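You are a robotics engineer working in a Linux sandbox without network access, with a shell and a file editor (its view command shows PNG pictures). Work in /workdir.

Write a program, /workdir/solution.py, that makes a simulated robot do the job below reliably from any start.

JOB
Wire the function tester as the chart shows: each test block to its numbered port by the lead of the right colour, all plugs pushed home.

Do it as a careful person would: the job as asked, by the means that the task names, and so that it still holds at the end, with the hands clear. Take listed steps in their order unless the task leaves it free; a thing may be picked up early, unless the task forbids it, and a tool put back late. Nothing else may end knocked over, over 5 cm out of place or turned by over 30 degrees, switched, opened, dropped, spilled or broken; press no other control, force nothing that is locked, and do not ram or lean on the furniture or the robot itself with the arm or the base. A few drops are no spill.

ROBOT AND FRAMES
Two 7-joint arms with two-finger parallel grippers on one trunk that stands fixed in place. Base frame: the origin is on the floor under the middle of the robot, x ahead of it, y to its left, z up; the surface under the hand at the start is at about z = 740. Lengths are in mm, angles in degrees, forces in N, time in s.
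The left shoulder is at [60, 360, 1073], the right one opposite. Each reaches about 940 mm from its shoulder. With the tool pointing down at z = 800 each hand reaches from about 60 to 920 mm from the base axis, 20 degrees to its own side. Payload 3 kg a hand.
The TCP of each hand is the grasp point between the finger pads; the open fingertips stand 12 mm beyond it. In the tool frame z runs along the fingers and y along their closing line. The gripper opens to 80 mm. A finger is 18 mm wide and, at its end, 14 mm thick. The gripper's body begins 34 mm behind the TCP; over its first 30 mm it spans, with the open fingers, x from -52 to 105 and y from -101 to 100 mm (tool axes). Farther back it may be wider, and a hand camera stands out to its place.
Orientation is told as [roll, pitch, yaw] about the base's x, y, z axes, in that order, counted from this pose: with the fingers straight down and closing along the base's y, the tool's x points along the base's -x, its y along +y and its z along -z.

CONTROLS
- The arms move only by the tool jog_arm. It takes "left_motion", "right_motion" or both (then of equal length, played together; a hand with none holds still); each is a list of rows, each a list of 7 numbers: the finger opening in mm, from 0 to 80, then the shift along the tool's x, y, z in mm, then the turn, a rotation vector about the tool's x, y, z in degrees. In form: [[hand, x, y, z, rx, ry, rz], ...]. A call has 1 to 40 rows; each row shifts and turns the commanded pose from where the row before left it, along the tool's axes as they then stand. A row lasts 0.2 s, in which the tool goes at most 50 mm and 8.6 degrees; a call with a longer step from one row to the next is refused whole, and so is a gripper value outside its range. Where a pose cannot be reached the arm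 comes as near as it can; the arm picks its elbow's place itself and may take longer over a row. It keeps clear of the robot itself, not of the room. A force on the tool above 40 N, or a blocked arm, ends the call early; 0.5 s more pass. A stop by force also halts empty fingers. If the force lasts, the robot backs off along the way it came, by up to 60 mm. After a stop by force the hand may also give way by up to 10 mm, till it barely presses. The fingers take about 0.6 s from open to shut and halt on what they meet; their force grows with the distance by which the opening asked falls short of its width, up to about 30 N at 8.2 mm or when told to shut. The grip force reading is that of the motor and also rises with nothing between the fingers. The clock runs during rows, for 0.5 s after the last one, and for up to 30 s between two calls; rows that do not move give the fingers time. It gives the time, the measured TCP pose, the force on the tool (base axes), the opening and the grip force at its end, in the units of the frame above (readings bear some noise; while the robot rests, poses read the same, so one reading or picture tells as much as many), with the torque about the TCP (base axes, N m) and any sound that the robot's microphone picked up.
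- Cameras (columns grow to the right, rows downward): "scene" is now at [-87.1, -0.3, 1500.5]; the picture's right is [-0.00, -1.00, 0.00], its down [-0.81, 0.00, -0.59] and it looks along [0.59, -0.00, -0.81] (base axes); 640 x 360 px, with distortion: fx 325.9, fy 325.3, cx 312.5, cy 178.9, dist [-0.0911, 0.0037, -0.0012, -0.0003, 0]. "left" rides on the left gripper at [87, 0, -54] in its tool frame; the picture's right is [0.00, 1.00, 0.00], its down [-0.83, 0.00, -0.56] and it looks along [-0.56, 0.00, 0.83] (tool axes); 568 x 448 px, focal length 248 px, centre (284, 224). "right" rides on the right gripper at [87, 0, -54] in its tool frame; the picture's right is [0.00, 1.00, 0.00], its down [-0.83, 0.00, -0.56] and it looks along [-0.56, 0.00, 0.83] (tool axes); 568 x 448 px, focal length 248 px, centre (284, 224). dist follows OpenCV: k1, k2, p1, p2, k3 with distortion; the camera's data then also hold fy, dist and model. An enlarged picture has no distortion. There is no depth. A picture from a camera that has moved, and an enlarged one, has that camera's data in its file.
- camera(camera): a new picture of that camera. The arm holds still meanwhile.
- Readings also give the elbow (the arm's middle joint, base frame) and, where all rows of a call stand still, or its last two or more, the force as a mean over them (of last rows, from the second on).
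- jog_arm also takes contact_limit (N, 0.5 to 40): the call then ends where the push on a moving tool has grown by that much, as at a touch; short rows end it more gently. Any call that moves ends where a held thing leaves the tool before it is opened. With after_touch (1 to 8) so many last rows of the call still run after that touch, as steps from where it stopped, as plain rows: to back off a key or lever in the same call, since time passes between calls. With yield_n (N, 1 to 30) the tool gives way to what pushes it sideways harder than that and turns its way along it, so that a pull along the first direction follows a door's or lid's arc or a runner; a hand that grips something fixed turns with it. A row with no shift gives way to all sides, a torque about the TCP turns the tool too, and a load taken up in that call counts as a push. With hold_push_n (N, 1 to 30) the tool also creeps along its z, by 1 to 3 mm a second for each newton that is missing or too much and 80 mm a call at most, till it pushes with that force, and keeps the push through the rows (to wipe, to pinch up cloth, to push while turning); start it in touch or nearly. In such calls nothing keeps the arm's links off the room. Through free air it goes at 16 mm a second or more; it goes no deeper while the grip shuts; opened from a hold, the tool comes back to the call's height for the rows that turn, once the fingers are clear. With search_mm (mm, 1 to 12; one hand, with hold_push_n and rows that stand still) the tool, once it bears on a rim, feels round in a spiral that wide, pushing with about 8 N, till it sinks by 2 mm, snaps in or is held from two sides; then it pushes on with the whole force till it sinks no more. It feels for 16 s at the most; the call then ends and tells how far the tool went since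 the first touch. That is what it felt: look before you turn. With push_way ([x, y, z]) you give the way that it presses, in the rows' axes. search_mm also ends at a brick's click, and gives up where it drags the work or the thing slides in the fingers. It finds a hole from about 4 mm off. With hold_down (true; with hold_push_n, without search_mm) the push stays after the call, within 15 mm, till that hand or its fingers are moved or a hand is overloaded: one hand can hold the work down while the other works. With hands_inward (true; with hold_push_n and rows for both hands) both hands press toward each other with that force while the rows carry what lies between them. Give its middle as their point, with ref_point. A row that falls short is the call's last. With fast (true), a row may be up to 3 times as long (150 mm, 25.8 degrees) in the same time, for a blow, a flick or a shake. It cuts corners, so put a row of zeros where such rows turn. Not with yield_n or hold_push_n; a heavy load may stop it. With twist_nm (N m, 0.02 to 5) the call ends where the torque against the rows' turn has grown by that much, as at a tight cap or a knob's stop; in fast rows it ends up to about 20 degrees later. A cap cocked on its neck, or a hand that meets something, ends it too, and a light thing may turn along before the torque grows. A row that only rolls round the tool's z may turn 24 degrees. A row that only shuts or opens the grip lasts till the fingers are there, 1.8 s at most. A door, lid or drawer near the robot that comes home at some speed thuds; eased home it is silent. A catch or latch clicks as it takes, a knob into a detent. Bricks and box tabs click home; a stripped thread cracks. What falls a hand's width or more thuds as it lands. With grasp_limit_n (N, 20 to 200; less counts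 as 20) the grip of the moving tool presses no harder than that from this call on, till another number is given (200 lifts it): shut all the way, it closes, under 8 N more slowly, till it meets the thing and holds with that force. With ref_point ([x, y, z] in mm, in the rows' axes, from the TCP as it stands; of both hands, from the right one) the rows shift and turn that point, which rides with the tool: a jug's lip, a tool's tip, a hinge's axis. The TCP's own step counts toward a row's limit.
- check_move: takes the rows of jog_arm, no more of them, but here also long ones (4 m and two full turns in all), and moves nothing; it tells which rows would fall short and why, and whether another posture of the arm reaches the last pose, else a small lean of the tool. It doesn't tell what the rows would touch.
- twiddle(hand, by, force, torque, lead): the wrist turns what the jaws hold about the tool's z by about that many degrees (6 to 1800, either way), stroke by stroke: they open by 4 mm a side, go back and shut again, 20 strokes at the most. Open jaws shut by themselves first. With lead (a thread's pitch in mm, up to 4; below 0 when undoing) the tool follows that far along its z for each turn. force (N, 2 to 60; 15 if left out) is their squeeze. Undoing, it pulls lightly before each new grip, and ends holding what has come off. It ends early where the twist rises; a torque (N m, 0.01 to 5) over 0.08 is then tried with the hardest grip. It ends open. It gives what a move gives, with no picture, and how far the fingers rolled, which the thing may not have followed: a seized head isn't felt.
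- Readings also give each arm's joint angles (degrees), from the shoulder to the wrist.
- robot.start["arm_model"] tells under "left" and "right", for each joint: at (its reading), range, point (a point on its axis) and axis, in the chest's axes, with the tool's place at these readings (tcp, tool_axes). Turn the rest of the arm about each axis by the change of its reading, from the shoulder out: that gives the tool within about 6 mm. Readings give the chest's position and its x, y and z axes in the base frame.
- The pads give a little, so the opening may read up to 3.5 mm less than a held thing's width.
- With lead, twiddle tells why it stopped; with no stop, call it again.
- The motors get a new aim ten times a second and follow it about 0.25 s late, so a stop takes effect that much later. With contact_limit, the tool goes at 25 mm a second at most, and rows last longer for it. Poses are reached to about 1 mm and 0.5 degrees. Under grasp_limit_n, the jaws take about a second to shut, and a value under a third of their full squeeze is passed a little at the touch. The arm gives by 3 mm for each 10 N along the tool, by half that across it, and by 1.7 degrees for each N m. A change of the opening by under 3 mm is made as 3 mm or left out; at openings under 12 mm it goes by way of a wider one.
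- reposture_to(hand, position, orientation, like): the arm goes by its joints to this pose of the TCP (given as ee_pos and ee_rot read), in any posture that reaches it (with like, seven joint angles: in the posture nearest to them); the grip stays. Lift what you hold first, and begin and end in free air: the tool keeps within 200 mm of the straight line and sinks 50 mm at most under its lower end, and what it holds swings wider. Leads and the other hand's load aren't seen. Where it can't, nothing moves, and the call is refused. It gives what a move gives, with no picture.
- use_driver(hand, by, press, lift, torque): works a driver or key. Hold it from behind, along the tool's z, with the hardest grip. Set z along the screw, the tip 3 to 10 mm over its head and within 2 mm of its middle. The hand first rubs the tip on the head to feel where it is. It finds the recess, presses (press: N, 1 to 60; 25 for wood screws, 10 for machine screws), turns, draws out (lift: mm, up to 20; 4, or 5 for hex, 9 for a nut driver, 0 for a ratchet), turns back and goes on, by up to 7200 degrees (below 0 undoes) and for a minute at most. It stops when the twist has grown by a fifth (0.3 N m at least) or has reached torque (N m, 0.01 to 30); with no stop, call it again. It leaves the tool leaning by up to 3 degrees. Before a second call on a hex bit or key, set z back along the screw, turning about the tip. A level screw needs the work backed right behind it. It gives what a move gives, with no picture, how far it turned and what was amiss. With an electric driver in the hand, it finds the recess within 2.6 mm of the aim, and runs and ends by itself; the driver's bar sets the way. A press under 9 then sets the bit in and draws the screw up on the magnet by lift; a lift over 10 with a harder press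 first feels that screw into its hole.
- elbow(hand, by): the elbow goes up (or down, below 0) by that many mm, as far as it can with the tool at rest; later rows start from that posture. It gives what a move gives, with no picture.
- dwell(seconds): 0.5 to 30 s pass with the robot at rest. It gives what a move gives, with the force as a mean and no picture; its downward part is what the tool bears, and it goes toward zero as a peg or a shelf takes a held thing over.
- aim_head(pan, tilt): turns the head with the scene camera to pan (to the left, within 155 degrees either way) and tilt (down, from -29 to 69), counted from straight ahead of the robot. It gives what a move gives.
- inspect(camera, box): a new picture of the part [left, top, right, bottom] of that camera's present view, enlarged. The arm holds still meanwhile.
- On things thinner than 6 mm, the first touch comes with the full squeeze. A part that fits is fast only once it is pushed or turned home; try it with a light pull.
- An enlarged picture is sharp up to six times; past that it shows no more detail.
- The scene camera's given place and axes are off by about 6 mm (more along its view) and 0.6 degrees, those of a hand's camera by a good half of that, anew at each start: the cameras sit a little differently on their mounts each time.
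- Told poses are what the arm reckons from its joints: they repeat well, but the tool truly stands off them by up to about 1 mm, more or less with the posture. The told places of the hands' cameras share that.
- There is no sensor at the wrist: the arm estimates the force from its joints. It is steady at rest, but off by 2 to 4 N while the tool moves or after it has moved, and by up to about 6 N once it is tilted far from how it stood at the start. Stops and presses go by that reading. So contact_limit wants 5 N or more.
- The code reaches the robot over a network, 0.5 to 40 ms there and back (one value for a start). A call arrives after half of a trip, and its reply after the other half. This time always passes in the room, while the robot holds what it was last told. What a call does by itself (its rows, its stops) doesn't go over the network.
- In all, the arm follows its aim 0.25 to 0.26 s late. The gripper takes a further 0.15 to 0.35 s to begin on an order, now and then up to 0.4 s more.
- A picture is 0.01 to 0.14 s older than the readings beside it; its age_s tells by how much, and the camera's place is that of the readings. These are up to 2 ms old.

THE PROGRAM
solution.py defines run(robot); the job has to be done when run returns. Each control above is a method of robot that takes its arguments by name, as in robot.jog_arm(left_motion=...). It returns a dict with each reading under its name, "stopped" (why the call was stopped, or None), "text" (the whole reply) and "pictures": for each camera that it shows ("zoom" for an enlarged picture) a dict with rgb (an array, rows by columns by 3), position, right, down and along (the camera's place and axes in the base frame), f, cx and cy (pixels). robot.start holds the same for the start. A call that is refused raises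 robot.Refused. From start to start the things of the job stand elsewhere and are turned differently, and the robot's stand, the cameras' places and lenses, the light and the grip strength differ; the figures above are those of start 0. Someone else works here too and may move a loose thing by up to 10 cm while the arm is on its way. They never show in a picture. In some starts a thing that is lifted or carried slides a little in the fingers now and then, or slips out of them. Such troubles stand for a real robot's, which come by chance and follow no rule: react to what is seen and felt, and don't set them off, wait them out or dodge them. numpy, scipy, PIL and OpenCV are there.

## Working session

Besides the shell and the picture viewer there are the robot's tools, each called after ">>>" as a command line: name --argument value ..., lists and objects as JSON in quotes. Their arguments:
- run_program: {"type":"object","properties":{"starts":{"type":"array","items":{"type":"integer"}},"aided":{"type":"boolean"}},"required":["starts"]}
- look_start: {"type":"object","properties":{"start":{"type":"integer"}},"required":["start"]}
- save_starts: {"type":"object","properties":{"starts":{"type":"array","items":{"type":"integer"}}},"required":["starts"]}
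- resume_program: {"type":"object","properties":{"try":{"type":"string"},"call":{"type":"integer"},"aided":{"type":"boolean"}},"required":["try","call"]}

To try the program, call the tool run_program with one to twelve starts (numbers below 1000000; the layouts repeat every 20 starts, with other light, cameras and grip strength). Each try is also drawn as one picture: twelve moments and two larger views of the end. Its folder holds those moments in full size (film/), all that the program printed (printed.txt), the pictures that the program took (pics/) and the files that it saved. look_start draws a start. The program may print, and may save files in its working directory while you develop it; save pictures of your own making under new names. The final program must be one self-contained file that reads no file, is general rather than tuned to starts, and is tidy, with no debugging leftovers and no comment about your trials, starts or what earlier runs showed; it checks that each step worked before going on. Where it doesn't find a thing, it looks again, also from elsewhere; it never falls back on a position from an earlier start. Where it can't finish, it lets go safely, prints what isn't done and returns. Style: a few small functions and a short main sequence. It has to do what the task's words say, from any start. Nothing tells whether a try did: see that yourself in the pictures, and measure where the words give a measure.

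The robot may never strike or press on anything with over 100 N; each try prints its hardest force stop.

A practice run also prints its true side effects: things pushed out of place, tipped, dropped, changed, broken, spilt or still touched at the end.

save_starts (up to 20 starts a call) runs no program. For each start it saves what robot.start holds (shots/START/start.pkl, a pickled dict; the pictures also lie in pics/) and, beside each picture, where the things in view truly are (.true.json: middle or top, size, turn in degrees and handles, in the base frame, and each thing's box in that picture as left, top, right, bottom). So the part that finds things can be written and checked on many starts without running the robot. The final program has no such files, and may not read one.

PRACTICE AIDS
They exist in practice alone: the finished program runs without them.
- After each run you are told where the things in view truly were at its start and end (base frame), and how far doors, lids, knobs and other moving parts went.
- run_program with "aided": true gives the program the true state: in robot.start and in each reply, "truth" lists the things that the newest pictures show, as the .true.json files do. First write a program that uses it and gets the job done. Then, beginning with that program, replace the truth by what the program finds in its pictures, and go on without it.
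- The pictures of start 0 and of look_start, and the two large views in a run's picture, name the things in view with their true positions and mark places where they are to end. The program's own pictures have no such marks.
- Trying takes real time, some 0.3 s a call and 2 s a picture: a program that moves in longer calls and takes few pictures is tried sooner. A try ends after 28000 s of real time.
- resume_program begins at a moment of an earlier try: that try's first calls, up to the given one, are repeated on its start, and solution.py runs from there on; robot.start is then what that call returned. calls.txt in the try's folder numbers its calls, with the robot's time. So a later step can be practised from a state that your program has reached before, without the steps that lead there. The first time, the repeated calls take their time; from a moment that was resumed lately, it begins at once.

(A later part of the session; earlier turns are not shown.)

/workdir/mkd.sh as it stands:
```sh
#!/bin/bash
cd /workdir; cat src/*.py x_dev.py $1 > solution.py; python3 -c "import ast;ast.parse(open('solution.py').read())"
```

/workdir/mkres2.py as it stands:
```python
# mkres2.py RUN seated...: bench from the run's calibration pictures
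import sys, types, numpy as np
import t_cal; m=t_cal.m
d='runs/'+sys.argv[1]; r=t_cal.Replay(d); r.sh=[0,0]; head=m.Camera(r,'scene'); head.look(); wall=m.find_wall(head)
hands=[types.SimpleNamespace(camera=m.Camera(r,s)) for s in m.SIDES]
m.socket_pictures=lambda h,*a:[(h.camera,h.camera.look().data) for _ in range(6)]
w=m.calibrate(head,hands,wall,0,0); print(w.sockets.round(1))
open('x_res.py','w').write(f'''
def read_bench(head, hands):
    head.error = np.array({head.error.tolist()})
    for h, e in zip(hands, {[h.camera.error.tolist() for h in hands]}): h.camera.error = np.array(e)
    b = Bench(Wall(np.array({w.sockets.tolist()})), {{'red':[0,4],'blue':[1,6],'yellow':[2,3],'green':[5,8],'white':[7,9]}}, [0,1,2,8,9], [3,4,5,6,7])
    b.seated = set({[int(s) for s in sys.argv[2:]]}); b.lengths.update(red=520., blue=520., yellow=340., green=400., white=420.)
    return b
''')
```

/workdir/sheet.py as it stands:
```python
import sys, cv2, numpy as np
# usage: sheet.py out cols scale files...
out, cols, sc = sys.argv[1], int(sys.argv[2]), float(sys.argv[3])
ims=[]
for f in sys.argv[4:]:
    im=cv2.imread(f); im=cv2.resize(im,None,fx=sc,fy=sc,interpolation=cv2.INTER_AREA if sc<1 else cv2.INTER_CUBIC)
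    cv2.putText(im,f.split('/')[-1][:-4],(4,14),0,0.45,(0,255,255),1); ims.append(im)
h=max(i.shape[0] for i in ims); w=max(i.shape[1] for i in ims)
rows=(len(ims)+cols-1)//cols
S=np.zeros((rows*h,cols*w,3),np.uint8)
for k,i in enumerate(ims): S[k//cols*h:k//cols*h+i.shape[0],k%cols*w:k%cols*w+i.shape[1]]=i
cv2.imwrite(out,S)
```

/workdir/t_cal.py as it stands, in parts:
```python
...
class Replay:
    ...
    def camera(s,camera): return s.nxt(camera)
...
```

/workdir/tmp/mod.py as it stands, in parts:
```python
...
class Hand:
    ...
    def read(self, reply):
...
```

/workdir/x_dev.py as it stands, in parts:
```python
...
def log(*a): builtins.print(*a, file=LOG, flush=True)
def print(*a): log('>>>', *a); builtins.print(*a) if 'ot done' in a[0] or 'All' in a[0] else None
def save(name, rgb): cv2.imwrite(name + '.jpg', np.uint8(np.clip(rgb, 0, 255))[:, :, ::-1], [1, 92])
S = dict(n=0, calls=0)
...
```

```bash
cd /workdir; cut -c1-260 runs/032_start1084/log.txt | head -70; ls runs/032_start1084/film
```

```text
   572s l 2  [380.4 540.1 319.6] 180 0 w 80.0 F [ 1.4 -1.2  0.7] [ -7 -33 -20 151 -12  61 -18]  
   573s r 2  [ 379.6 -540.4  319.8] -180 0 w 80.0 F [-1.2  0.5  0. ] [-18 -32 -10 151  -5  60 -24]  
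  empty [1, 5, 6, 7, 8] GAPS {0: 14.9, 2: 14.8, 3: 14.8, 4: 15.8, 9: 14.7}
  unreach left [ 321. -360.  753.]176 [ 321. -360.  830.]176 [ 396. -516.  830.]126 [ 396. -516.  756.]126 left hand would fall short: row 10, 11, 12 (row 10: the arm is stretched; short by 47.0 mm and 13.0 degrees; no clear posture reaches the last pose from 
  unreach left [ 321. -360.  753.]-4 [ 321. -360.  830.]-4 [ 396. -516.  830.]-54 [ 396. -516.  756.]-54 left hand would fall short: row 10, 11, 12 (row 10: the arm is stretched; short by 47.0 mm and 13.0 degrees; no clear posture reaches the last pose from he
STEP 1 lay_out white - right cost 103 open 14 [ 370.5 -360.1   13. ] 0 0 -> [ 415.1 -488.    16. ] -50 L 420.0 gap 202 2.5s
   579s r 18  [ 371.7 -399.5  186.4] -39 0 w 14.4 F [-1.4  0.4 -0.5] [  15  -29  -27  169  -21   39 -133]  
   581s r 7  [ 368.9 -361.2   88.9] 0 0 w 14.4 F [-0.1  0.7  1. ] [  35   -5  -40  171  -14   13 -170]  
   582s r 1 {'contact_limit': 7} [ 366.6 -348.2   65.3] 0 0 w 14.4 F [-0.5  0.5  0.1] [  40    3  -34  171   12    6 -186]  
   585s r 1 {'contact_limit': 7} [ 366.6 -348.1   25.6] 0 1 w 14.4 F [-1.4  0.3  0.4] [   8   14    5  166   42   -2 -209]  
   585s r 1 {'contact_limit': 7} [ 365.3 -348.1   26.2] 0 0 w 14.4 F [-1.5 -1.4  0.6] [  10   14    3  166   42   -1 -208]  
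   588s r 9 {'contact_limit': 7} [ 366.  -348.    13.2] 0 0 w 14.4 F [-1.6 -0.1  1.2] [   1   17    6  167   22   -5 -194]  
   589s r 3  [ 366.1 -347.2   13. ] 0 0 w 0.0 F [-0.8 -1.3  0. ] [   2   17    5  167   22   -4 -194]  
>>> Trying otherwise: the right hand does not hold what it should.
   591s r 3  [ 366.1 -347.2   13. ] 0 0 w 28.0 F [-0.8 -1.3 -0.1] [   2   17    5  167   22   -4 -194]  
   592s r 2  [ 366.2 -347.3   38.1] 0 0 w 28.0 F [-0.2  0.6  0.4] [   9   10   -1  169   21    0 -193]  
   593s r 3  [ 366.1 -347.2   38. ] 0 0 w 80.0 F [-0.4  0.6  0.5] [   9   10   -1  169   20    0 -192]  
   595s r 6  [ 366.  -348.2  150.1] 0 0 w 80.0 F [-0.6 -0.5 -0.4] [  16  -21  -18  172  -13   29 -168]  
   599s r 18  [ 376.1 -489.8  275.2] -133 0 w 80.0 F [-1.1 -0.3  1.1] [-21 -33  -1 159   0  53 -69]  
   601s r 6  [ 379.4 -539.2  320.2] -180 0 w 80.0 F [-1.3  0.2 -0.2] [-32 -32   3 151   2  60 -30]  
  empty [1, 5, 6, 7, 8] GAPS {0: 14.9, 2: 14.8, 3: 14.8, 4: 15.8, 9: 14.7}
  unreach left [ 321. -360.  753.]176 [ 321. -360.  830.]176 [ 396. -516.  830.]126 [ 396. -516.  756.]126 left hand would fall short: row 10, 11, 12 (row 10: the arm is stretched; short by 47.0 mm and 13.0 degrees; no clear posture reaches the last pose from 
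  unreach left [ 321. -360.  753.]-4 [ 321. -360.  830.]-4 [ 396. -516.  830.]-54 [ 396. -516.  756.]-54 left hand would fall short: row 10, 11, 12 (row 10: the arm is stretched; short by 47.0 mm and 13.0 degrees; no clear posture reaches the last pose from he
STEP 2 plug_anew white 9 right cost 112 open 28 [ 555.7 -359.1   48. ] 0 15.0 -> [ 555.7 -359.1   48. ] 0 L 420.0 gap 17 2.3s
   607s r 18  [ 517.5 -398.   185.6] -39 12 w 27.6 F [-2.2 -0.6  1. ] [  -5   -3    0  150  -16   24 -130]  
   609s r 7  [ 555.6 -359.    89. ] 0 15 w 27.6 F [-0.5  0.2  0.7] [  -3   16    2  146   -7    1 -174]  
   611s r 2 {'contact_limit': 7} [ 554.7 -359.3   48. ] 0 15 w 27.6 F [-0.5 -0.3  0.2] [  -1   24    0  145   -9   -4 -172]  
   613s r 3  [ 554.7 -359.4   48. ] 0 15 w 14.2 F [-0.9 -0.6  0.2] [  -1   24    0  145   -9   -4 -172]  HELD w 3.3 -0.6 -8.0 t90
   613s r 1  [ 531.6 -359.6   47.7] 0 15 w 14.2 F [ 0.6 -1.1  0.3] [   1   22   -3  149   -9   -6 -171]  heard: pop HELD w 3.4 -0.4 -7.7 t90
   620s r 5 {'contact_limit': 7} [ 472.  -359.8  200.5] 0 15 w 14.2 F [ 0.  -0.8  0. ] [  -8  -14    9  162    7   17 -185]  HELD w 4.0 -0.2 -7.5 t90
   628s r 7 {'contact_limit': 7} [ 459.6 -363.4  370.1] 0 29 w 14.2 F [-2.7  0.3 -3.6] [  -7  -43    8  161   10   32 -188] stopped in row 6 (right hand): changed by as much as was ask HELD w 5.4 0.4 -6.1 t108
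   629s r 2 {'contact_limit': 7} [ 459.3 -363.4  374.6] 0 30 w 14.2 F [-3.4 -1.2 -7.1] [  -7  -43    7  161   10   32 -187] stopped in row 1 (right hand): changed by as much as was ask HELD w 5.7 0.4 -6.6 t109
   630s r 1 {'contact_limit': 7} [ 459.7 -363.5  374.3] 0 30 w 14.2 F [-3.3  0.6 -7.3] [  -7  -43    7  161   10   32 -187]  HELD w 5.3 0.5 -6.3 t108
   642s r 8 {'contact_limit': 7} [ 426.  -359.    92.5] 0 15 w 14.2 F [-0.4  0.2  1.4] [   4    4   -3  169    1   -9 -180]  HELD w 4.0 0.0 -7.5 t94
   646s r 2 {'contact_limit': 7} [ 425.2 -359.3   17.4] 0 15 w 14.2 F [-1.4 -0.4  1.6] [   1   24   -2  164   -3  -24 -177]  HELD w 3.8 -0.7 -8.4 t94
>>> Trying otherwise: the right hand is held back.
   647s r 3  [ 425.1 -359.3   17.4] 0 15 w 28.2 F [-1.4 -0.4  1.2] [   1   24   -2  164   -3  -23 -177]  
   648s r 2  [ 425.5 -359.4   42.3] 0 15 w 28.2 F [-0.4 -0.5 -0.3] [   1   17   -2  166   -3  -19 -176]  
   650s r 3  [ 425.7 -358.9   42.3] 0 15 w 80.0 F [-1.6 -0.3  0. ] [   3   17   -3  166   -2  -19 -177]  
   652s r 6  [ 425.3 -359.1  150.6] 0 15 w 80.0 F [-0.4 -1.   0.6] [   1  -12   -2  171   -3    5 -177]  
   656s r 18  [ 391.8 -493.   275.3] -133 4 w 80.0 F [-0.3 -0.7  0. ] [-34 -29  14 156   4  54 -71]  
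   657s r 6  [ 380.  -540.3  319.8] -180 0 w 80.0 F [-1.3 -1.2 -0.6] [-46 -32  15 151   9  60 -37]  
  empty [1, 5, 6, 7, 8, 9] GAPS {0: 14.9, 2: 14.8, 3: 14.8, 4: 15.8}
STEP 3 plug_in green 5 right cost 118 open 28 [ 407.6 -400.1   15.4] -91 15.0 -> [555.8 -28.8  48. ] 0 L 435 gap 165 0.5s
   664s r 14  [ 407.4 -398.3   90.2] -90 15 w 27.6 F [-0.8  1.   0.1] [ -4   1  -3 162 -45  20 -53]  
   665s r 1 {'contact_limit': 7} [ 408.2 -400.9   65.5] -93 15 w 27.6 F [-0.3 -0.1  0.6] [ -4   7  -4 159 -51  18 -46]  
   667s r 1 {'contact_limit': 7} [ 408.4 -399.8   27.8] -93 15 w 27.6 F [-2.7  0.5 -0.5] [ -1  16  -8 155 -64  13 -34]  
   668s r 1 {'contact_limit': 7} [ 407.2 -400.6   28.2] -92 15 w 27.6 F [-0.5  1.1  0.5] [ -1  15  -8 156 -63  14 -34]  
   669s r 1 {'contact_limit': 7} [ 408.1 -399.5   28.5] -93 15 w 27.6 F [-2.   0.   0.4] [ -1  15  -8 156 -63  13 -34]  
   671s r 9 {'contact_limit': 7} [ 407.8 -400.6   16.1] -93 15 w 27.6 F [-0.9 -0.3  2. ] [  0  18  -9 154 -66  13 -31]  
   673s r 3  [ 407.8 -400.5   16.2] -93 15 w 14.2 F [-0.9  0.1  2.3] [  0  18  -9 154 -66  13 -31]  HELD g 4.5 0.4 -9.2 t90
   680s r 5 {'contact_limit': 7} [ 406.4 -400.6  199.9] -91 15 w 14.2 F [0.  0.8 0.5] [  1 -21  -4 163 -25  40 -71]  HELD g 4.4 0.6 -7.9 t89
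   695s r 12 {'contact_limit': 7} [ 450.5 -169.9  460. ] 0 35 w 14.2 F [-0.7 -0.6  0.6] [  33  -39   -2  146  -27   44 -134]  HELD g 6.5 -0.1 -7.0 t109
   702s r 5 {'contact_limit': 7} [ 424.5 -336.8  460.1] 0 35 w 14.2 F [-0.3 -0.4  0.2] [  27  -59  -18  156  -30   49 -153]  HELD g 6.5 -0.2 -6.1 t109
   722s r 13 {'contact_limit': 7} [501.6 -28.6  90.1] 0 15 w 14.2 F [-1.  -1.2  0.2] [  35   22    0  132  -34   15 -111]  HELD g 4.4 -0.4 -9.1 t90
  FIT g 5.1 -10.0 t89.1 roll 0
   725s r 2 {'contact_limit': 7} [531.8 -29.5  49. ] 0 16 w 14.2 F [-1.7 -0.7  0.2] [  35   31   -3  126  -37   11 -110]  HELD g 4.2 -0.5 -9.0 t91
   729s r 20 {'contact_limit': 23} [554.2 -29.7  48.9] 0 16 w 14.2 F [-2.5 -1.2  1.1] [  32   32    0  122  -36   13 -114] stopped in row 16 (right hand): changed by as much as was as heard: snap HELD g 3.8 -0.3 -8.9 t90
   730s r 3  [554.4 -29.4  48.3] 0 16 w 28.2 F [-1.3 -0.7  0.3] [  32   33    0  122  -36   13 -114]  
   731s r 2  [554.3 -29.8  73.4] 0 16 w 28.2 F [-0.3 -1.2 -0.8] [  31   29    0  124  -35   15 -115]  
   733s r 3  [554.4 -29.9  73.5] 0 16 w 79.8 F [-0.2 -1.2 -0.6] [  31   29    0  124  -35   15 -115]  
   734s r 4  [554.6 -29.6 149.9] 0 16 w 79.8 F [-0.3 -2.5  0.7] [  26   19    7  126  -28   23 -122]  
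   738s r 18  [ 426.  -405.9  277.6] -133 4 w 79.8 F [-1.2  0.8  0.2] [  5 -26 -11 152 -10  56 -45]  
   740s r 6  [ 381.4 -539.3  322.4] -180 0 w 79.8 F [-1.   1.5  0.9] [-12 -32 -15 150  -9  61 -20]  
>>> Not done: after many tries some leads are still loose (blue, green, white).
00_0s.png
01_37s.png
02_66s.png
03_103s.png
04_134s.png
05_203s.png
06_278s.png
07_399s.png
08_503s.png
09_602s.png
10_660s.png
11_740s.png
```

View /workdir/runs/032_start1084/film.png

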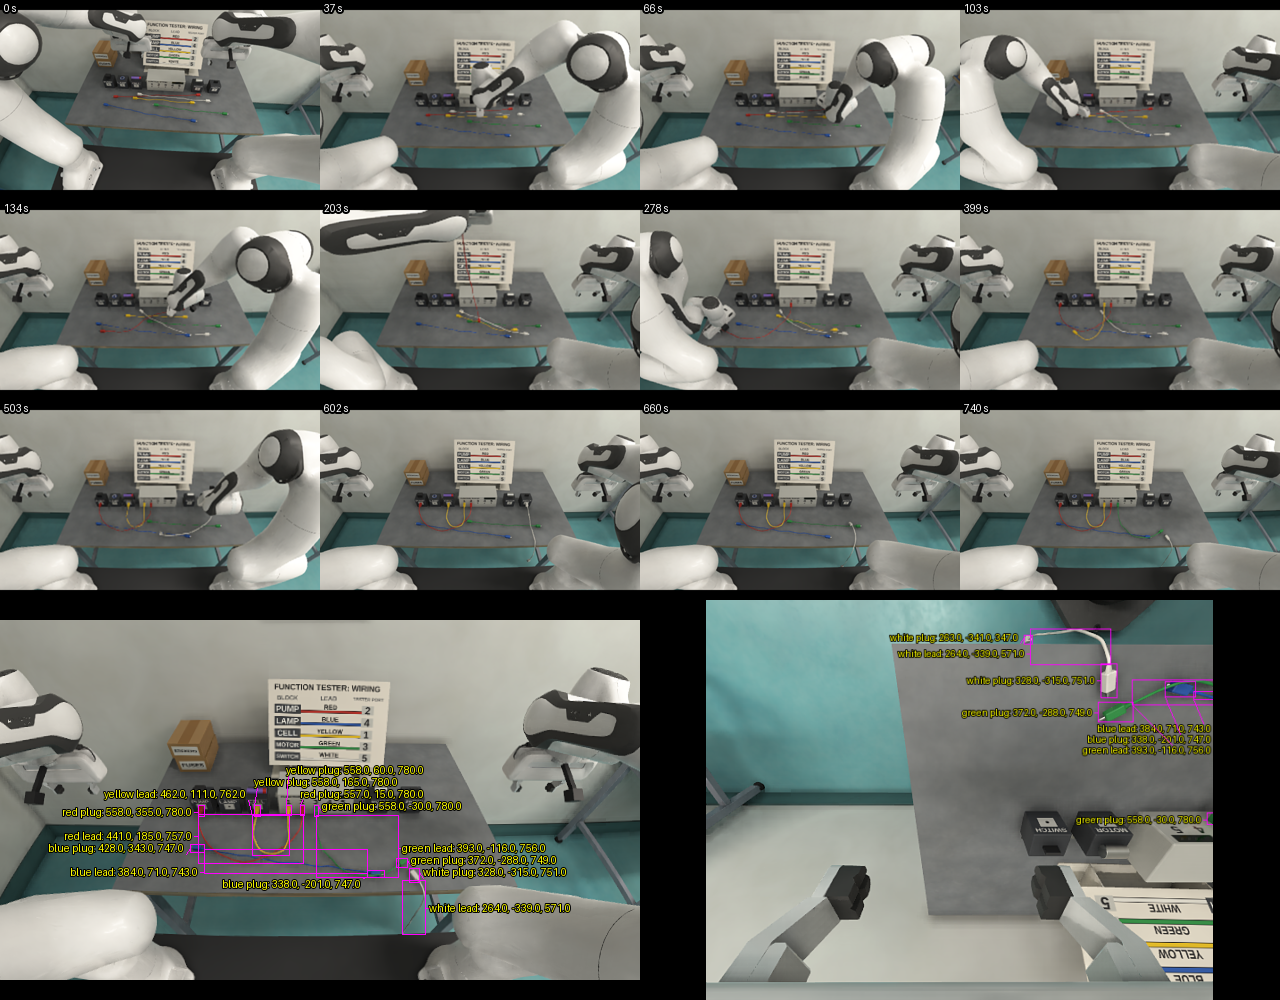

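```bash
cd /workdir; python3 mkres2.py 031_start1084 0 4 2 3 9 >/dev/null; cat >> x_res.py <<'E'
MOST_STEPS = 1
def press_all(*a): return set()
_j2 = Hand.jog
def j2(self, rows, **o):
    r = _j2(self, rows, **o)
    if S['n']:
        p = self.robot.camera(camera='scene'); S['k'] = S.get('k', 0) + 1
        z = self.robot.camera(camera=self.side)['pictures'][self.side]['rgb']
        save(f"s{S['k']:02d}", np.hstack([cv2.resize(p['pictures']['scene']['rgb'][120:344, 250:534], (568, 448)), z]))
        log('      ', S['k'], [(t['centre'], t['tilt']) for t in p['truth'] if t['name'] == 'white plug'])
    return r
Hand.jog = j2
E
./mkd.sh x_res.py
```

```text
(no output)
```

>>> resume_program --try "031_start1084" --call 246 --aided true

```text
start 1084: the program ran to its end; ended at 544 s after 37 calls; force stops 1, the hardest at 40 N; side effects: none; picture: runs/033_start1084/film.png
truly, at the start (base frame, mm): red lead middle [525.0, 21.0, 743.0]; red plug middle [497.0, 296.0, 747.0], turned -84.0 degrees; red plug middle [548.0, -253.0, 747.0], turned -93.0 degrees; blue lead middle [385.0, 72.0, 743.0]; blue plug middle [428.0, 344.0, 747.0], turned -97.0 degrees; blue plug middle [347.0, -201.0, 747.0], turned -92.0 degrees; yellow lead middle [488.0, -20.0, 743.0]; yellow plug middle [493.0, 165.0, 747.0], turned -103.0 degrees; yellow plug middle [480.0, -206.0, 747.0], turned -80.0 degrees; green lead middle [426.0, -190.0, 743.0]; green plug middle [448.0, 25.0, 747.0], turned -95.0 degrees; green plug middle [408.0, -405.0, 747.0], turned -99.0 degrees; white lead middle [515.0, -86.0, 743.0]; white plug middle [526.0, 140.0, 748.0], turned -96.0 degrees; white plug middle [501.0, -311.0, 747.0], turned -88.0 degrees; wiring chart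 middle [838.0, -76.0, 906.0], turned -92.0 degrees
truly, at the end (base frame, mm): red lead middle [441.0, 185.0, 757.0]; red plug middle [557.0, 15.0, 780.0], turned -174.0 degrees; red plug middle [558.0, 355.0, 780.0], turned 90.0 degrees; blue lead middle [383.0, 69.0, 743.0]; blue plug middle [427.0, 342.0, 747.0], turned 77.0 degrees; blue plug middle [333.0, -203.0, 748.0], turned 78.0 degrees; yellow lead middle [462.0, 111.0, 762.0]; yellow plug middle [558.0, 165.0, 780.0], turned 23.0 degrees; yellow plug middle [558.0, 60.0, 780.0], turned -173.0 degrees; green lead middle [426.0, -190.0, 743.0]; green plug middle [448.0, 25.0, 747.0], turned -154.0 degrees; green plug middle [408.0, -405.0, 747.0], turned -123.0 degrees; white lead middle [366.0, -275.0, 742.0]; white plug middle [270.0, -184.0, 616.0], turned -17.0 degrees; white plug middle [558.0, -359.0, 780.0], turned -34.0 degrees
Not done: after many tries some leads are still loose (blue, green, white).
```

```bash
cd /workdir; cut -c1-230 runs/033_start1084/log.txt | head -50; python3 sheet.py tmp/a.png 2 0.75 runs/033_start1084/s*.jpg
```

```text
   521s l 2  [380.4 540.1 319.6] 180 0 w 80.0 F [ 1.9 -1.2 -0.6] [ -7 -33 -20 151 -12  61 -18]  
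   522s r 2  [ 380.4 -539.8  320. ] -180 0 w 80.0 F [-0.5 -0.7 -0.7] [-28 -31   0 151   0  60 -29]  
  empty [1, 5, 6, 7, 8] GAPS {0: 14.9, 2: 14.8, 3: 14.8, 4: 15.8, 9: 14.7}
STEP 1 lay_out white - right cost 64 open 14 [ 381.6 -156.1   13. ] -69 0 -> [ 392.8 -209.6   16. ] -90 L 420.0 gap 191 1.2s
   528s r 16  [ 380.7 -157.1   87.4] -69 0 w 13.6 F [-1.7 -0.8  0.3] [ 19   4  12 159  -4  16 -75]  
       1 [([357.0, -44.0, 757.0], 47), ([558.0, -360.0, 780.0], 91)]
   530s r 1 {'contact_limit': 7} [ 363.7 -157.8   65.5] -69 0 w 13.6 F [1.  0.1 1.3] [ 20   8  10 161  -8  10 -71]  
       2 [([357.0, -44.0, 757.0], 47), ([558.0, -360.0, 780.0], 91)]
   532s r 1 {'contact_limit': 7} [ 364.1 -158.    25.8] -69 0 w 13.6 F [-0.8 -1.2  1.2] [ 26  17   3 159 -15   3 -66]  
       3 [([352.0, -49.0, 754.0], 69), ([558.0, -360.0, 780.0], 90)]
   535s r 9 {'contact_limit': 7} [ 364.7 -157.9   17.1] -69 0 w 13.6 F [-0.4 -1.1  2.7] [ 26  19   3 158 -15   3 -66] stopped in row 9 (right hand): changed by as much as was ask 
       4 [([350.0, -45.0, 752.0], 72), ([558.0, -360.0, 780.0], 90)]
>>> Trying otherwise: the right hand came to rest on something.
   536s r 3  [ 364.8 -157.6   16.9] -69 0 w 27.6 F [1.8 1.6 3.3] [ 26  19   3 158 -15   3 -66]  
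       5 [([350.0, -45.0, 751.0], 77), ([558.0, -360.0, 780.0], 90)]
   537s r 2  [ 364.6 -157.6   41.4] -69 0 w 27.8 F [-0.7 -0.7 -0.4] [ 23  13   6 160 -14   6 -67]  
       6 [([351.0, -46.0, 753.0], 67), ([558.0, -360.0, 780.0], 90)]
   539s r 3  [ 364.6 -157.7   41.2] -69 0 w 79.6 F [-0.8 -0.9 -0.5] [ 23  13   6 160 -14   6 -67]  
       7 [([341.0, -58.0, 752.0], 67), ([558.0, -360.0, 780.0], 90)]
   541s r 6  [ 363.7 -157.3  150.1] -69 0 w 79.6 F [-1.7 -0.5  0. ] [ 19 -10  16 162   6  27 -81]  
       8 [([293.0, -115.0, 806.0], 11), ([558.0, -359.0, 780.0], 89)]
   544s r 15  [ 379.6 -541.5  319.6] -180 0 w 79.6 F [-1.   0.4  0. ] [-29 -31   0 151   0  60 -29]  heard: thud, thud 
       9 [([274.0, -184.0, 616.0], 15), ([558.0, -359.0, 780.0], 89)]
>>> Not done: after many tries some leads are still loose (blue, green, white).
```

View /workdir/tmp/a.png

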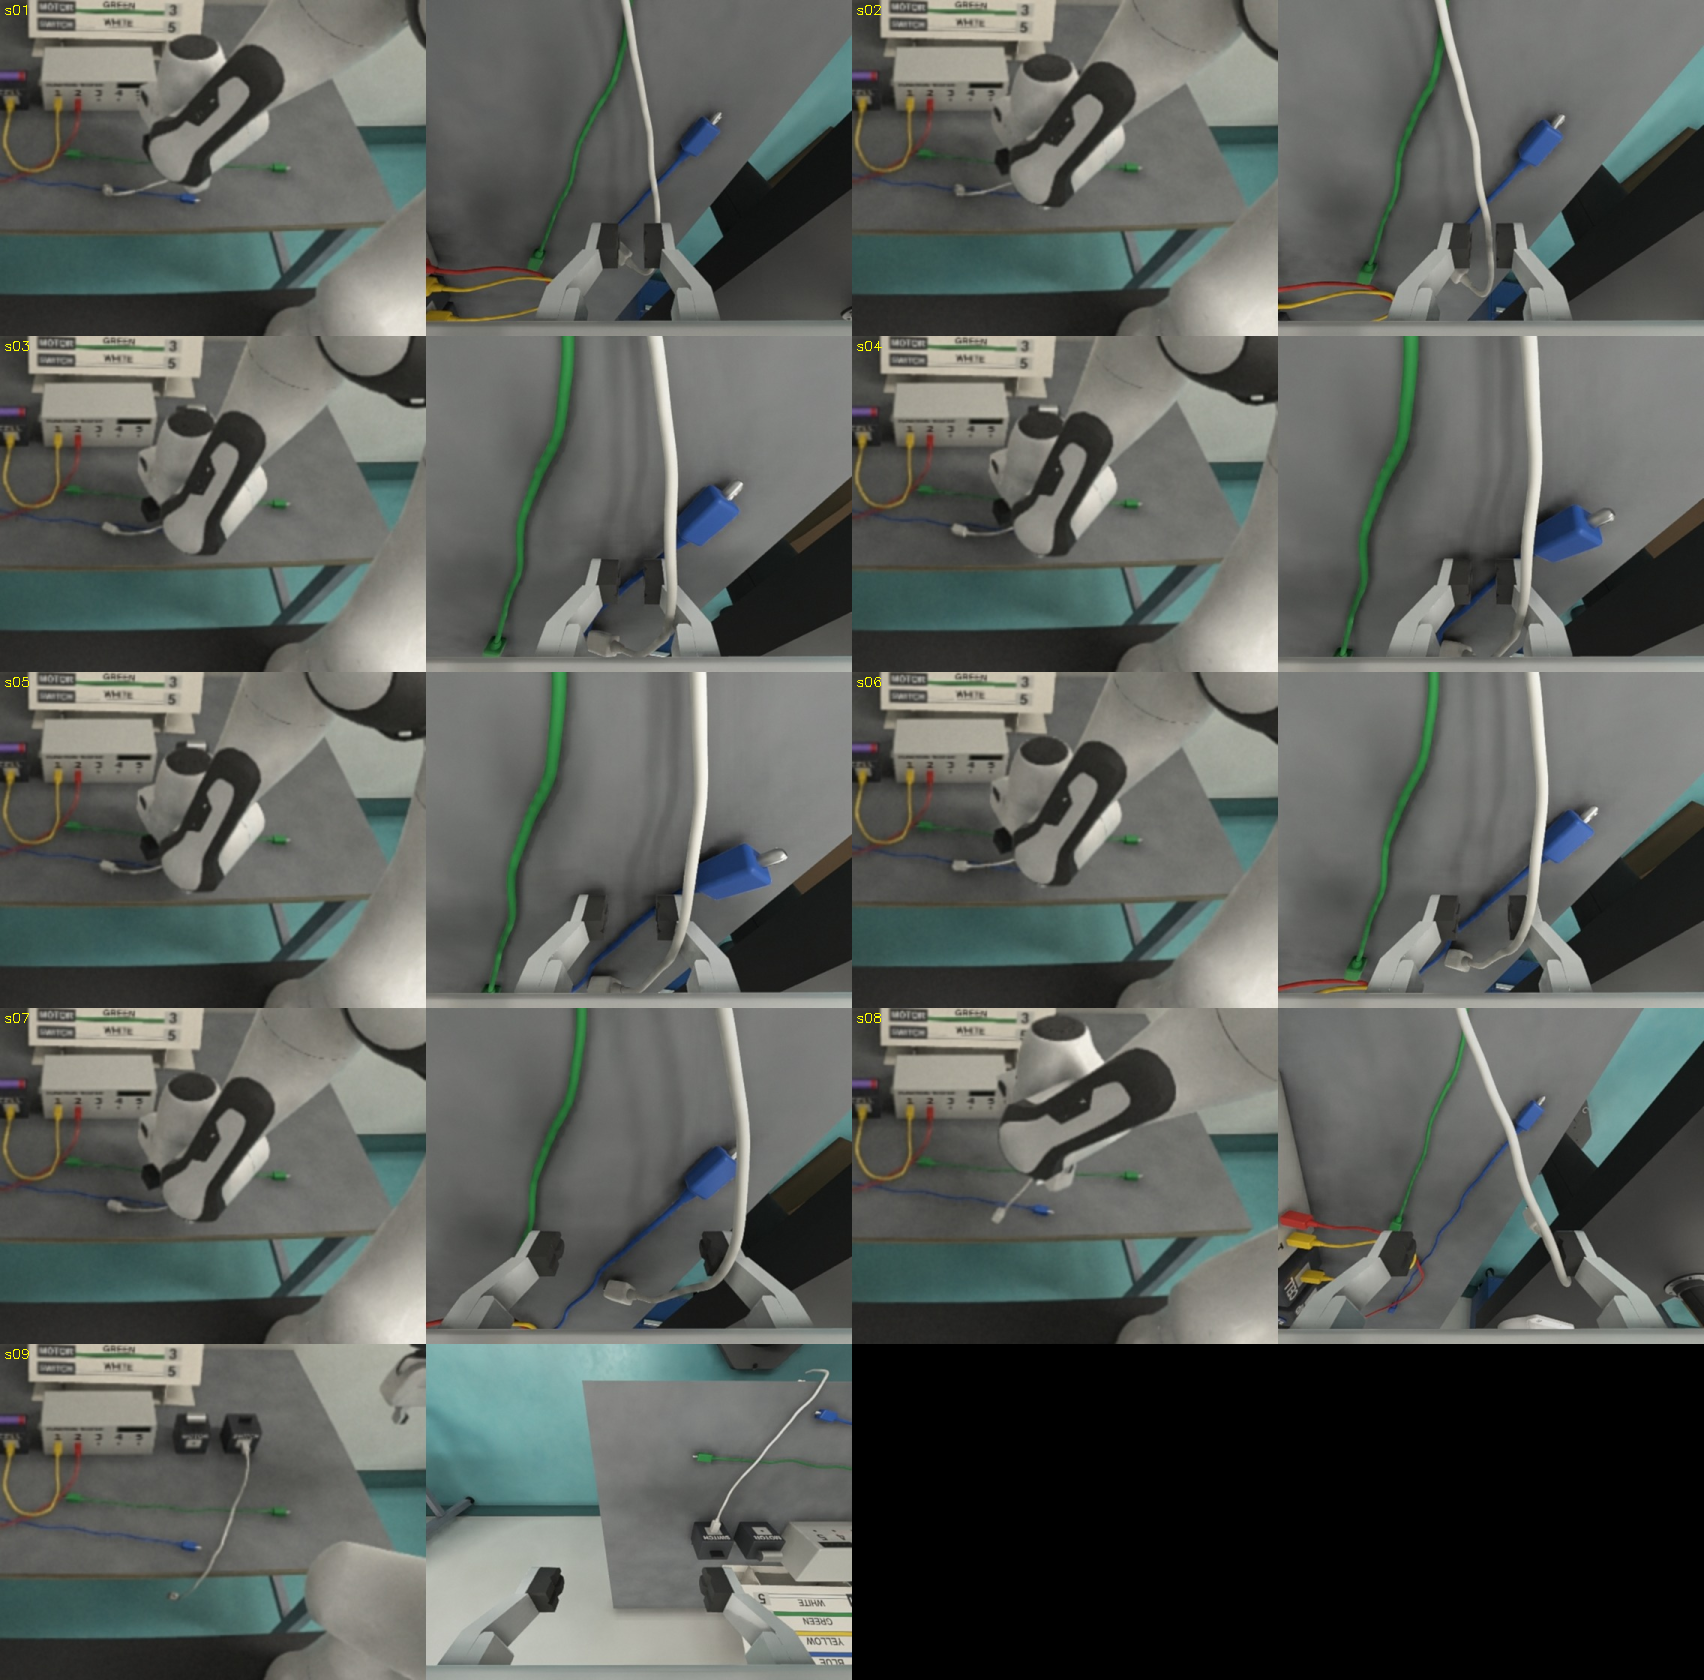

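```bash
cd /workdir; python3 - <<'E'
import glob,re,collections
n=0;C=collections.Counter();ev=[]
for f in sorted(glob.glob('runs/0[23]*/log.txt')):
    if not (22<=int(f[5:8])<=30): continue
    t=open(f).read(); n+=1
    for blk in re.split(r'\nSTEP ',t)[1:]:
        blk=blk.split('\nPRESS')[0]
        h=blk.split('\n')[0].split(); a=h[1]; C[a]+=1
        m=re.search(r'Trying otherwise: (.*)',blk)
        why=re.sub(r'(left|right|red|blue|yellow|green|white) ','',m.group(1)) if m else ''
        if why: C[a,why]+=1
        if 'thud' in blk:
            L=[l for l in blk.split('\n') if 'thud' in l]
            ev.append((f[5:17],h[0],a,h[2],why,[re.sub(r' F .*heard',' heard',l)[:100] for l in L]))
print(n); [print(k,v) for k,v in sorted(C.items(),key=str)]; [print(e) for e in ev]
E
```

```text
67
lay_out 185
plug_anew 28
plug_in 692
rake 121
('lay_out', 'the hand came to rest on something.') 15
('lay_out', 'the hand does not hold what it should.') 9
('lay_out', 'the hand is held back.') 2
('plug_anew', 'the hand is held back.') 1
('plug_in', 'the hand came to rest on something.') 12
('plug_in', 'the hand is held back.') 4
('plug_in', 'the plug does not lie free where it was seen.') 13
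('plug_in', 'the plug sits askew in the fingers.') 8
('rake', 'the hand is held back.') 12
('023_start603', '19', 'plug_anew', 'blue', 'the hand is held back.', ['   1170s l 3  [374.4 310.2 195.1] 0 15 w 28.3 heard: thud '])
('029_start740', '21', 'lay_out', 'red', '', ['   1033s l 13  [379.7 539.2 321.1] 180 0 w 79.9 heard: thud '])
('029_start751', '7', 'plug_in', 'yellow', '', ["   327s l 1 {'contact_limit': 7} [389.9 -39.4 179.2] 12 15 w 13.9 heard: pop, thud HELD y 3.1 -0.2 -"])
('029_start751', '9', 'lay_out', 'white', 'the hand does not hold what it should.', ['   447s r 12  [ 380.6 -539.8  321.8] -180 0 w 79.6 heard: thud '])
```

```bash
cd /workdir; python3 - <<'E'
import glob,re,collections,cv2,numpy as np
ims=[]
for f in sorted(glob.glob('runs/0[23]*/log.txt')):
    if not (22<=int(f[5:8])<=30): continue
    t=open(f).read()
    for blk in re.split(r'\nSTEP ',t)[1:]:
        blk=blk.split('\nPRESS')[0]
        L=blk.split('\n'); h=L[0].split(); a=h[1]
        m=re.search(r'Trying otherwise: (.*)',blk)
        if a=='lay_out' and m:
            i=[k for k,l in enumerate(L) if 'Trying' in l][0]
            print(f[5:17],L[0][:75],'|',m.group(1)[-22:],'|',re.sub(r"\{.*\}",'',L[i-1]).split(' F ')[0].strip())
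            im=cv2.imread(f'{f[:-8]}/h{int(h[0]):02d}.jpg')
            if im is None: continue
            im=im[:,:240].copy(); op=int(h[8])
            cv2.line(im,(120-op-28,120),(120-op,120),(255,0,255),1); cv2.line(im,(120+op+28,120),(120+op,120),(255,0,255),1)
            cv2.putText(im,f'{f[5:8]}_{f[14:17]}/{h[0]} {h[2][0]} {m.group(1)[-10:]}',(2,14),0,.45,(0,255,255),1); ims.append(im)
while len(ims)%7: ims.append(ims[0]*0)
cv2.imwrite('tmp/a.png',np.vstack([np.hstack(ims[i:i+7]) for i in range(0,len(ims),7)]))
E
```

```text
022_start415 14 lay_out blue - left cost 54 open 14 [277.5  38.3  13. ] -50 0 -> [373.2  | t hold what it should. | 651s l 3  [267.4  37.   12.7] -50 0 w 0.0
022_start500 10 lay_out white - right cost 62 open 14 [339.1 -71.7  13. ] 11 0 -> [344.4 |  to rest on something. | 456s r 9  [328.  -83.1  16.4] 12 0 w 14.4
022_start500 19 lay_out white - right cost 51 open 14 [373.9 -75.5  13. ] -106 0 -> [333 | t hold what it should. | 925s r 3  [362.4 -73.6  12.8] -106 0 w 0.0
022_start500 20 lay_out white - right cost 82 open 24 [ 352.  -108.8   13. ] -105 0 -> [ | t hold what it should. | 947s r 3  [ 338.  -106.6   13.7] -105 0 w 0.0
022_start500 21 lay_out white - left cost 135 open 14 [ 327.6 -140.6   13. ] 62 0 -> [ 3 |  to rest on something. | 970s l 9  [ 316.7 -136.4   15.5] 62 0 w 13.7
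022_start500 31 lay_out white - right cost 731 open 59 [ 315.2 -103.2   13. ] 27 0 -> [  |  to rest on something. | 1574s r 9  [ 313.5 -104.    15.6] 28 0 w 58.8
022_start500 36 lay_out blue - right cost 48 open 14 [291.  -59.7  13. ] -86 0 -> [365.  | t hold what it should. | 1885s r 3  [280.5 -59.1  13.3] -86 0 w 0.0
022_start500 37 lay_out blue - right cost 77 open 14 [290.9 -19.7  13. ] -93 0 -> [364.9 | t hold what it should. | 1908s r 3  [278.5 -19.2  12.5] -93 0 w 0.0
023_start602 4 lay_out red - left cost 45 open 14 [409.2 125.9  13. ] 90 0 -> [343.4 222 | eft hand is held back. | 239s l 2  [406.9 126.7  43.9] 90 0 w 2.8
023_start602 6 lay_out red - right cost 68 open 33 [450.   35.7  13. ] -165 0 -> [351.   |  to rest on something. | 351s r 9  [448.9  43.6  18.9] -165 0 w 32.4
023_start603 13 lay_out white - left cost 89 open 33 [391.7  38.4  13. ] 54 0 -> [309.2  |  to rest on something. | 785s l 9  [383.6  42.4  16.2] 54 0 w 32.6
023_start603 14 lay_out white - left cost 690 open 33 [393.2  36.3  13. ] 54 0 -> [309.2 |  to rest on something. | 806s l 10  [388.4  33.2  16.3] 54 0 w 33.1
023_start609 7 lay_out yellow - left cost 131 open 14 [343.7 410.   13. ] 149 0 -> [374. | eft hand is held back. | 438s l 1  [343.7 409.5  70.7] 149 0 w 13.5
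023_start609 12 lay_out yellow - left cost 79 open 14 [424.6 387.5  14.3] 6 9 -> [321.3  | t hold what it should. | 708s l 3  [410.8 370.7  14. ] 6 9 w 0.0
023_start609 15 lay_out yellow - left cost 46 open 14 [402.5  84.3  14.3] 40 9 -> [327.6 |  to rest on something. | 838s l 10  [376.9  89.4  28.7] 39 9 w 13.6
026_start723 12 lay_out white - left cost 84 open 24 [395.9  39.1  14.3] 67 9 -> [309.9  |  to rest on something. | 662s l 9  [389.7  37.4  17.1] 67 9 w 24.4
026_start739 6 lay_out yellow - left cost 110 open 33 [483.5 160.   14.3] 34 9 -> [369.7 |  to rest on something. | 207s l 9  [481.3 163.9  26. ] 34 9 w 32.9
026_start739 7 lay_out yellow - left cost 710 open 33 [484.6 159.8  14.3] 34 9 -> [361.7 |  to rest on something. | 232s l 9  [481.7 158.5  19.6] 34 9 w 32.6
029_start740 18 lay_out red - left cost 92 open 24 [392.3  73.1  13. ] 83 0 -> [357.2  7 |  to rest on something. | 930s l 9  [390.7  72.2  17.4] 84 0 w 23.8
029_start742 6 lay_out red - left cost 674 open 14 [393.5 132.1  13. ] 50 0 -> [359.5 16 |  to rest on something. | 363s l 9  [380.8 142.1  18.9] 51 0 w 14.4
029_start742 8 lay_out red - left cost 81 open 59 [397.1 228.8  13. ] 115 0 -> [367.6 22 | t hold what it should. | 434s l 3  [386.8 223.6  13.3] 115 0 w 0.0
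029_start742 9 lay_out red - left cost 680 open 59 [400.  229.7  13. ] 111 0 -> [367.6 2 | t hold what it should. | 456s l 3  [386.  223.   13.9] 111 0 w 0.0
029_start743 6 lay_out yellow - left cost 45 open 14 [394.8 123.3  13. ] 88 0 -> [294.8  |  to rest on something. | 321s l 10  [393.5 122.3  16.4] 88 0 w 14.2
029_start751 9 lay_out white - right cost 24 open 14 [261.5 -40.9  13. ] -151 0 -> [ 360 | t hold what it should. | 438s r 7  [ 359.  -142.4   90. ] -101 0 w 0.0
030_start769 4 lay_out red - left cost 63 open 33 [426.7 231.2  13. ] 130 0 -> [326.7 30 |  to rest on something. | 153s l 9  [427.  231.   15.5] 130 0 w 32.4
030_start800 3 lay_out red - right cost 74 open 24 [ 445.3 -174.9   13. ] -55 0 -> [ 365 |  to rest on something. | 129s r 9  [ 443.2 -176.4   15.7] -56 0 w 24.2
```

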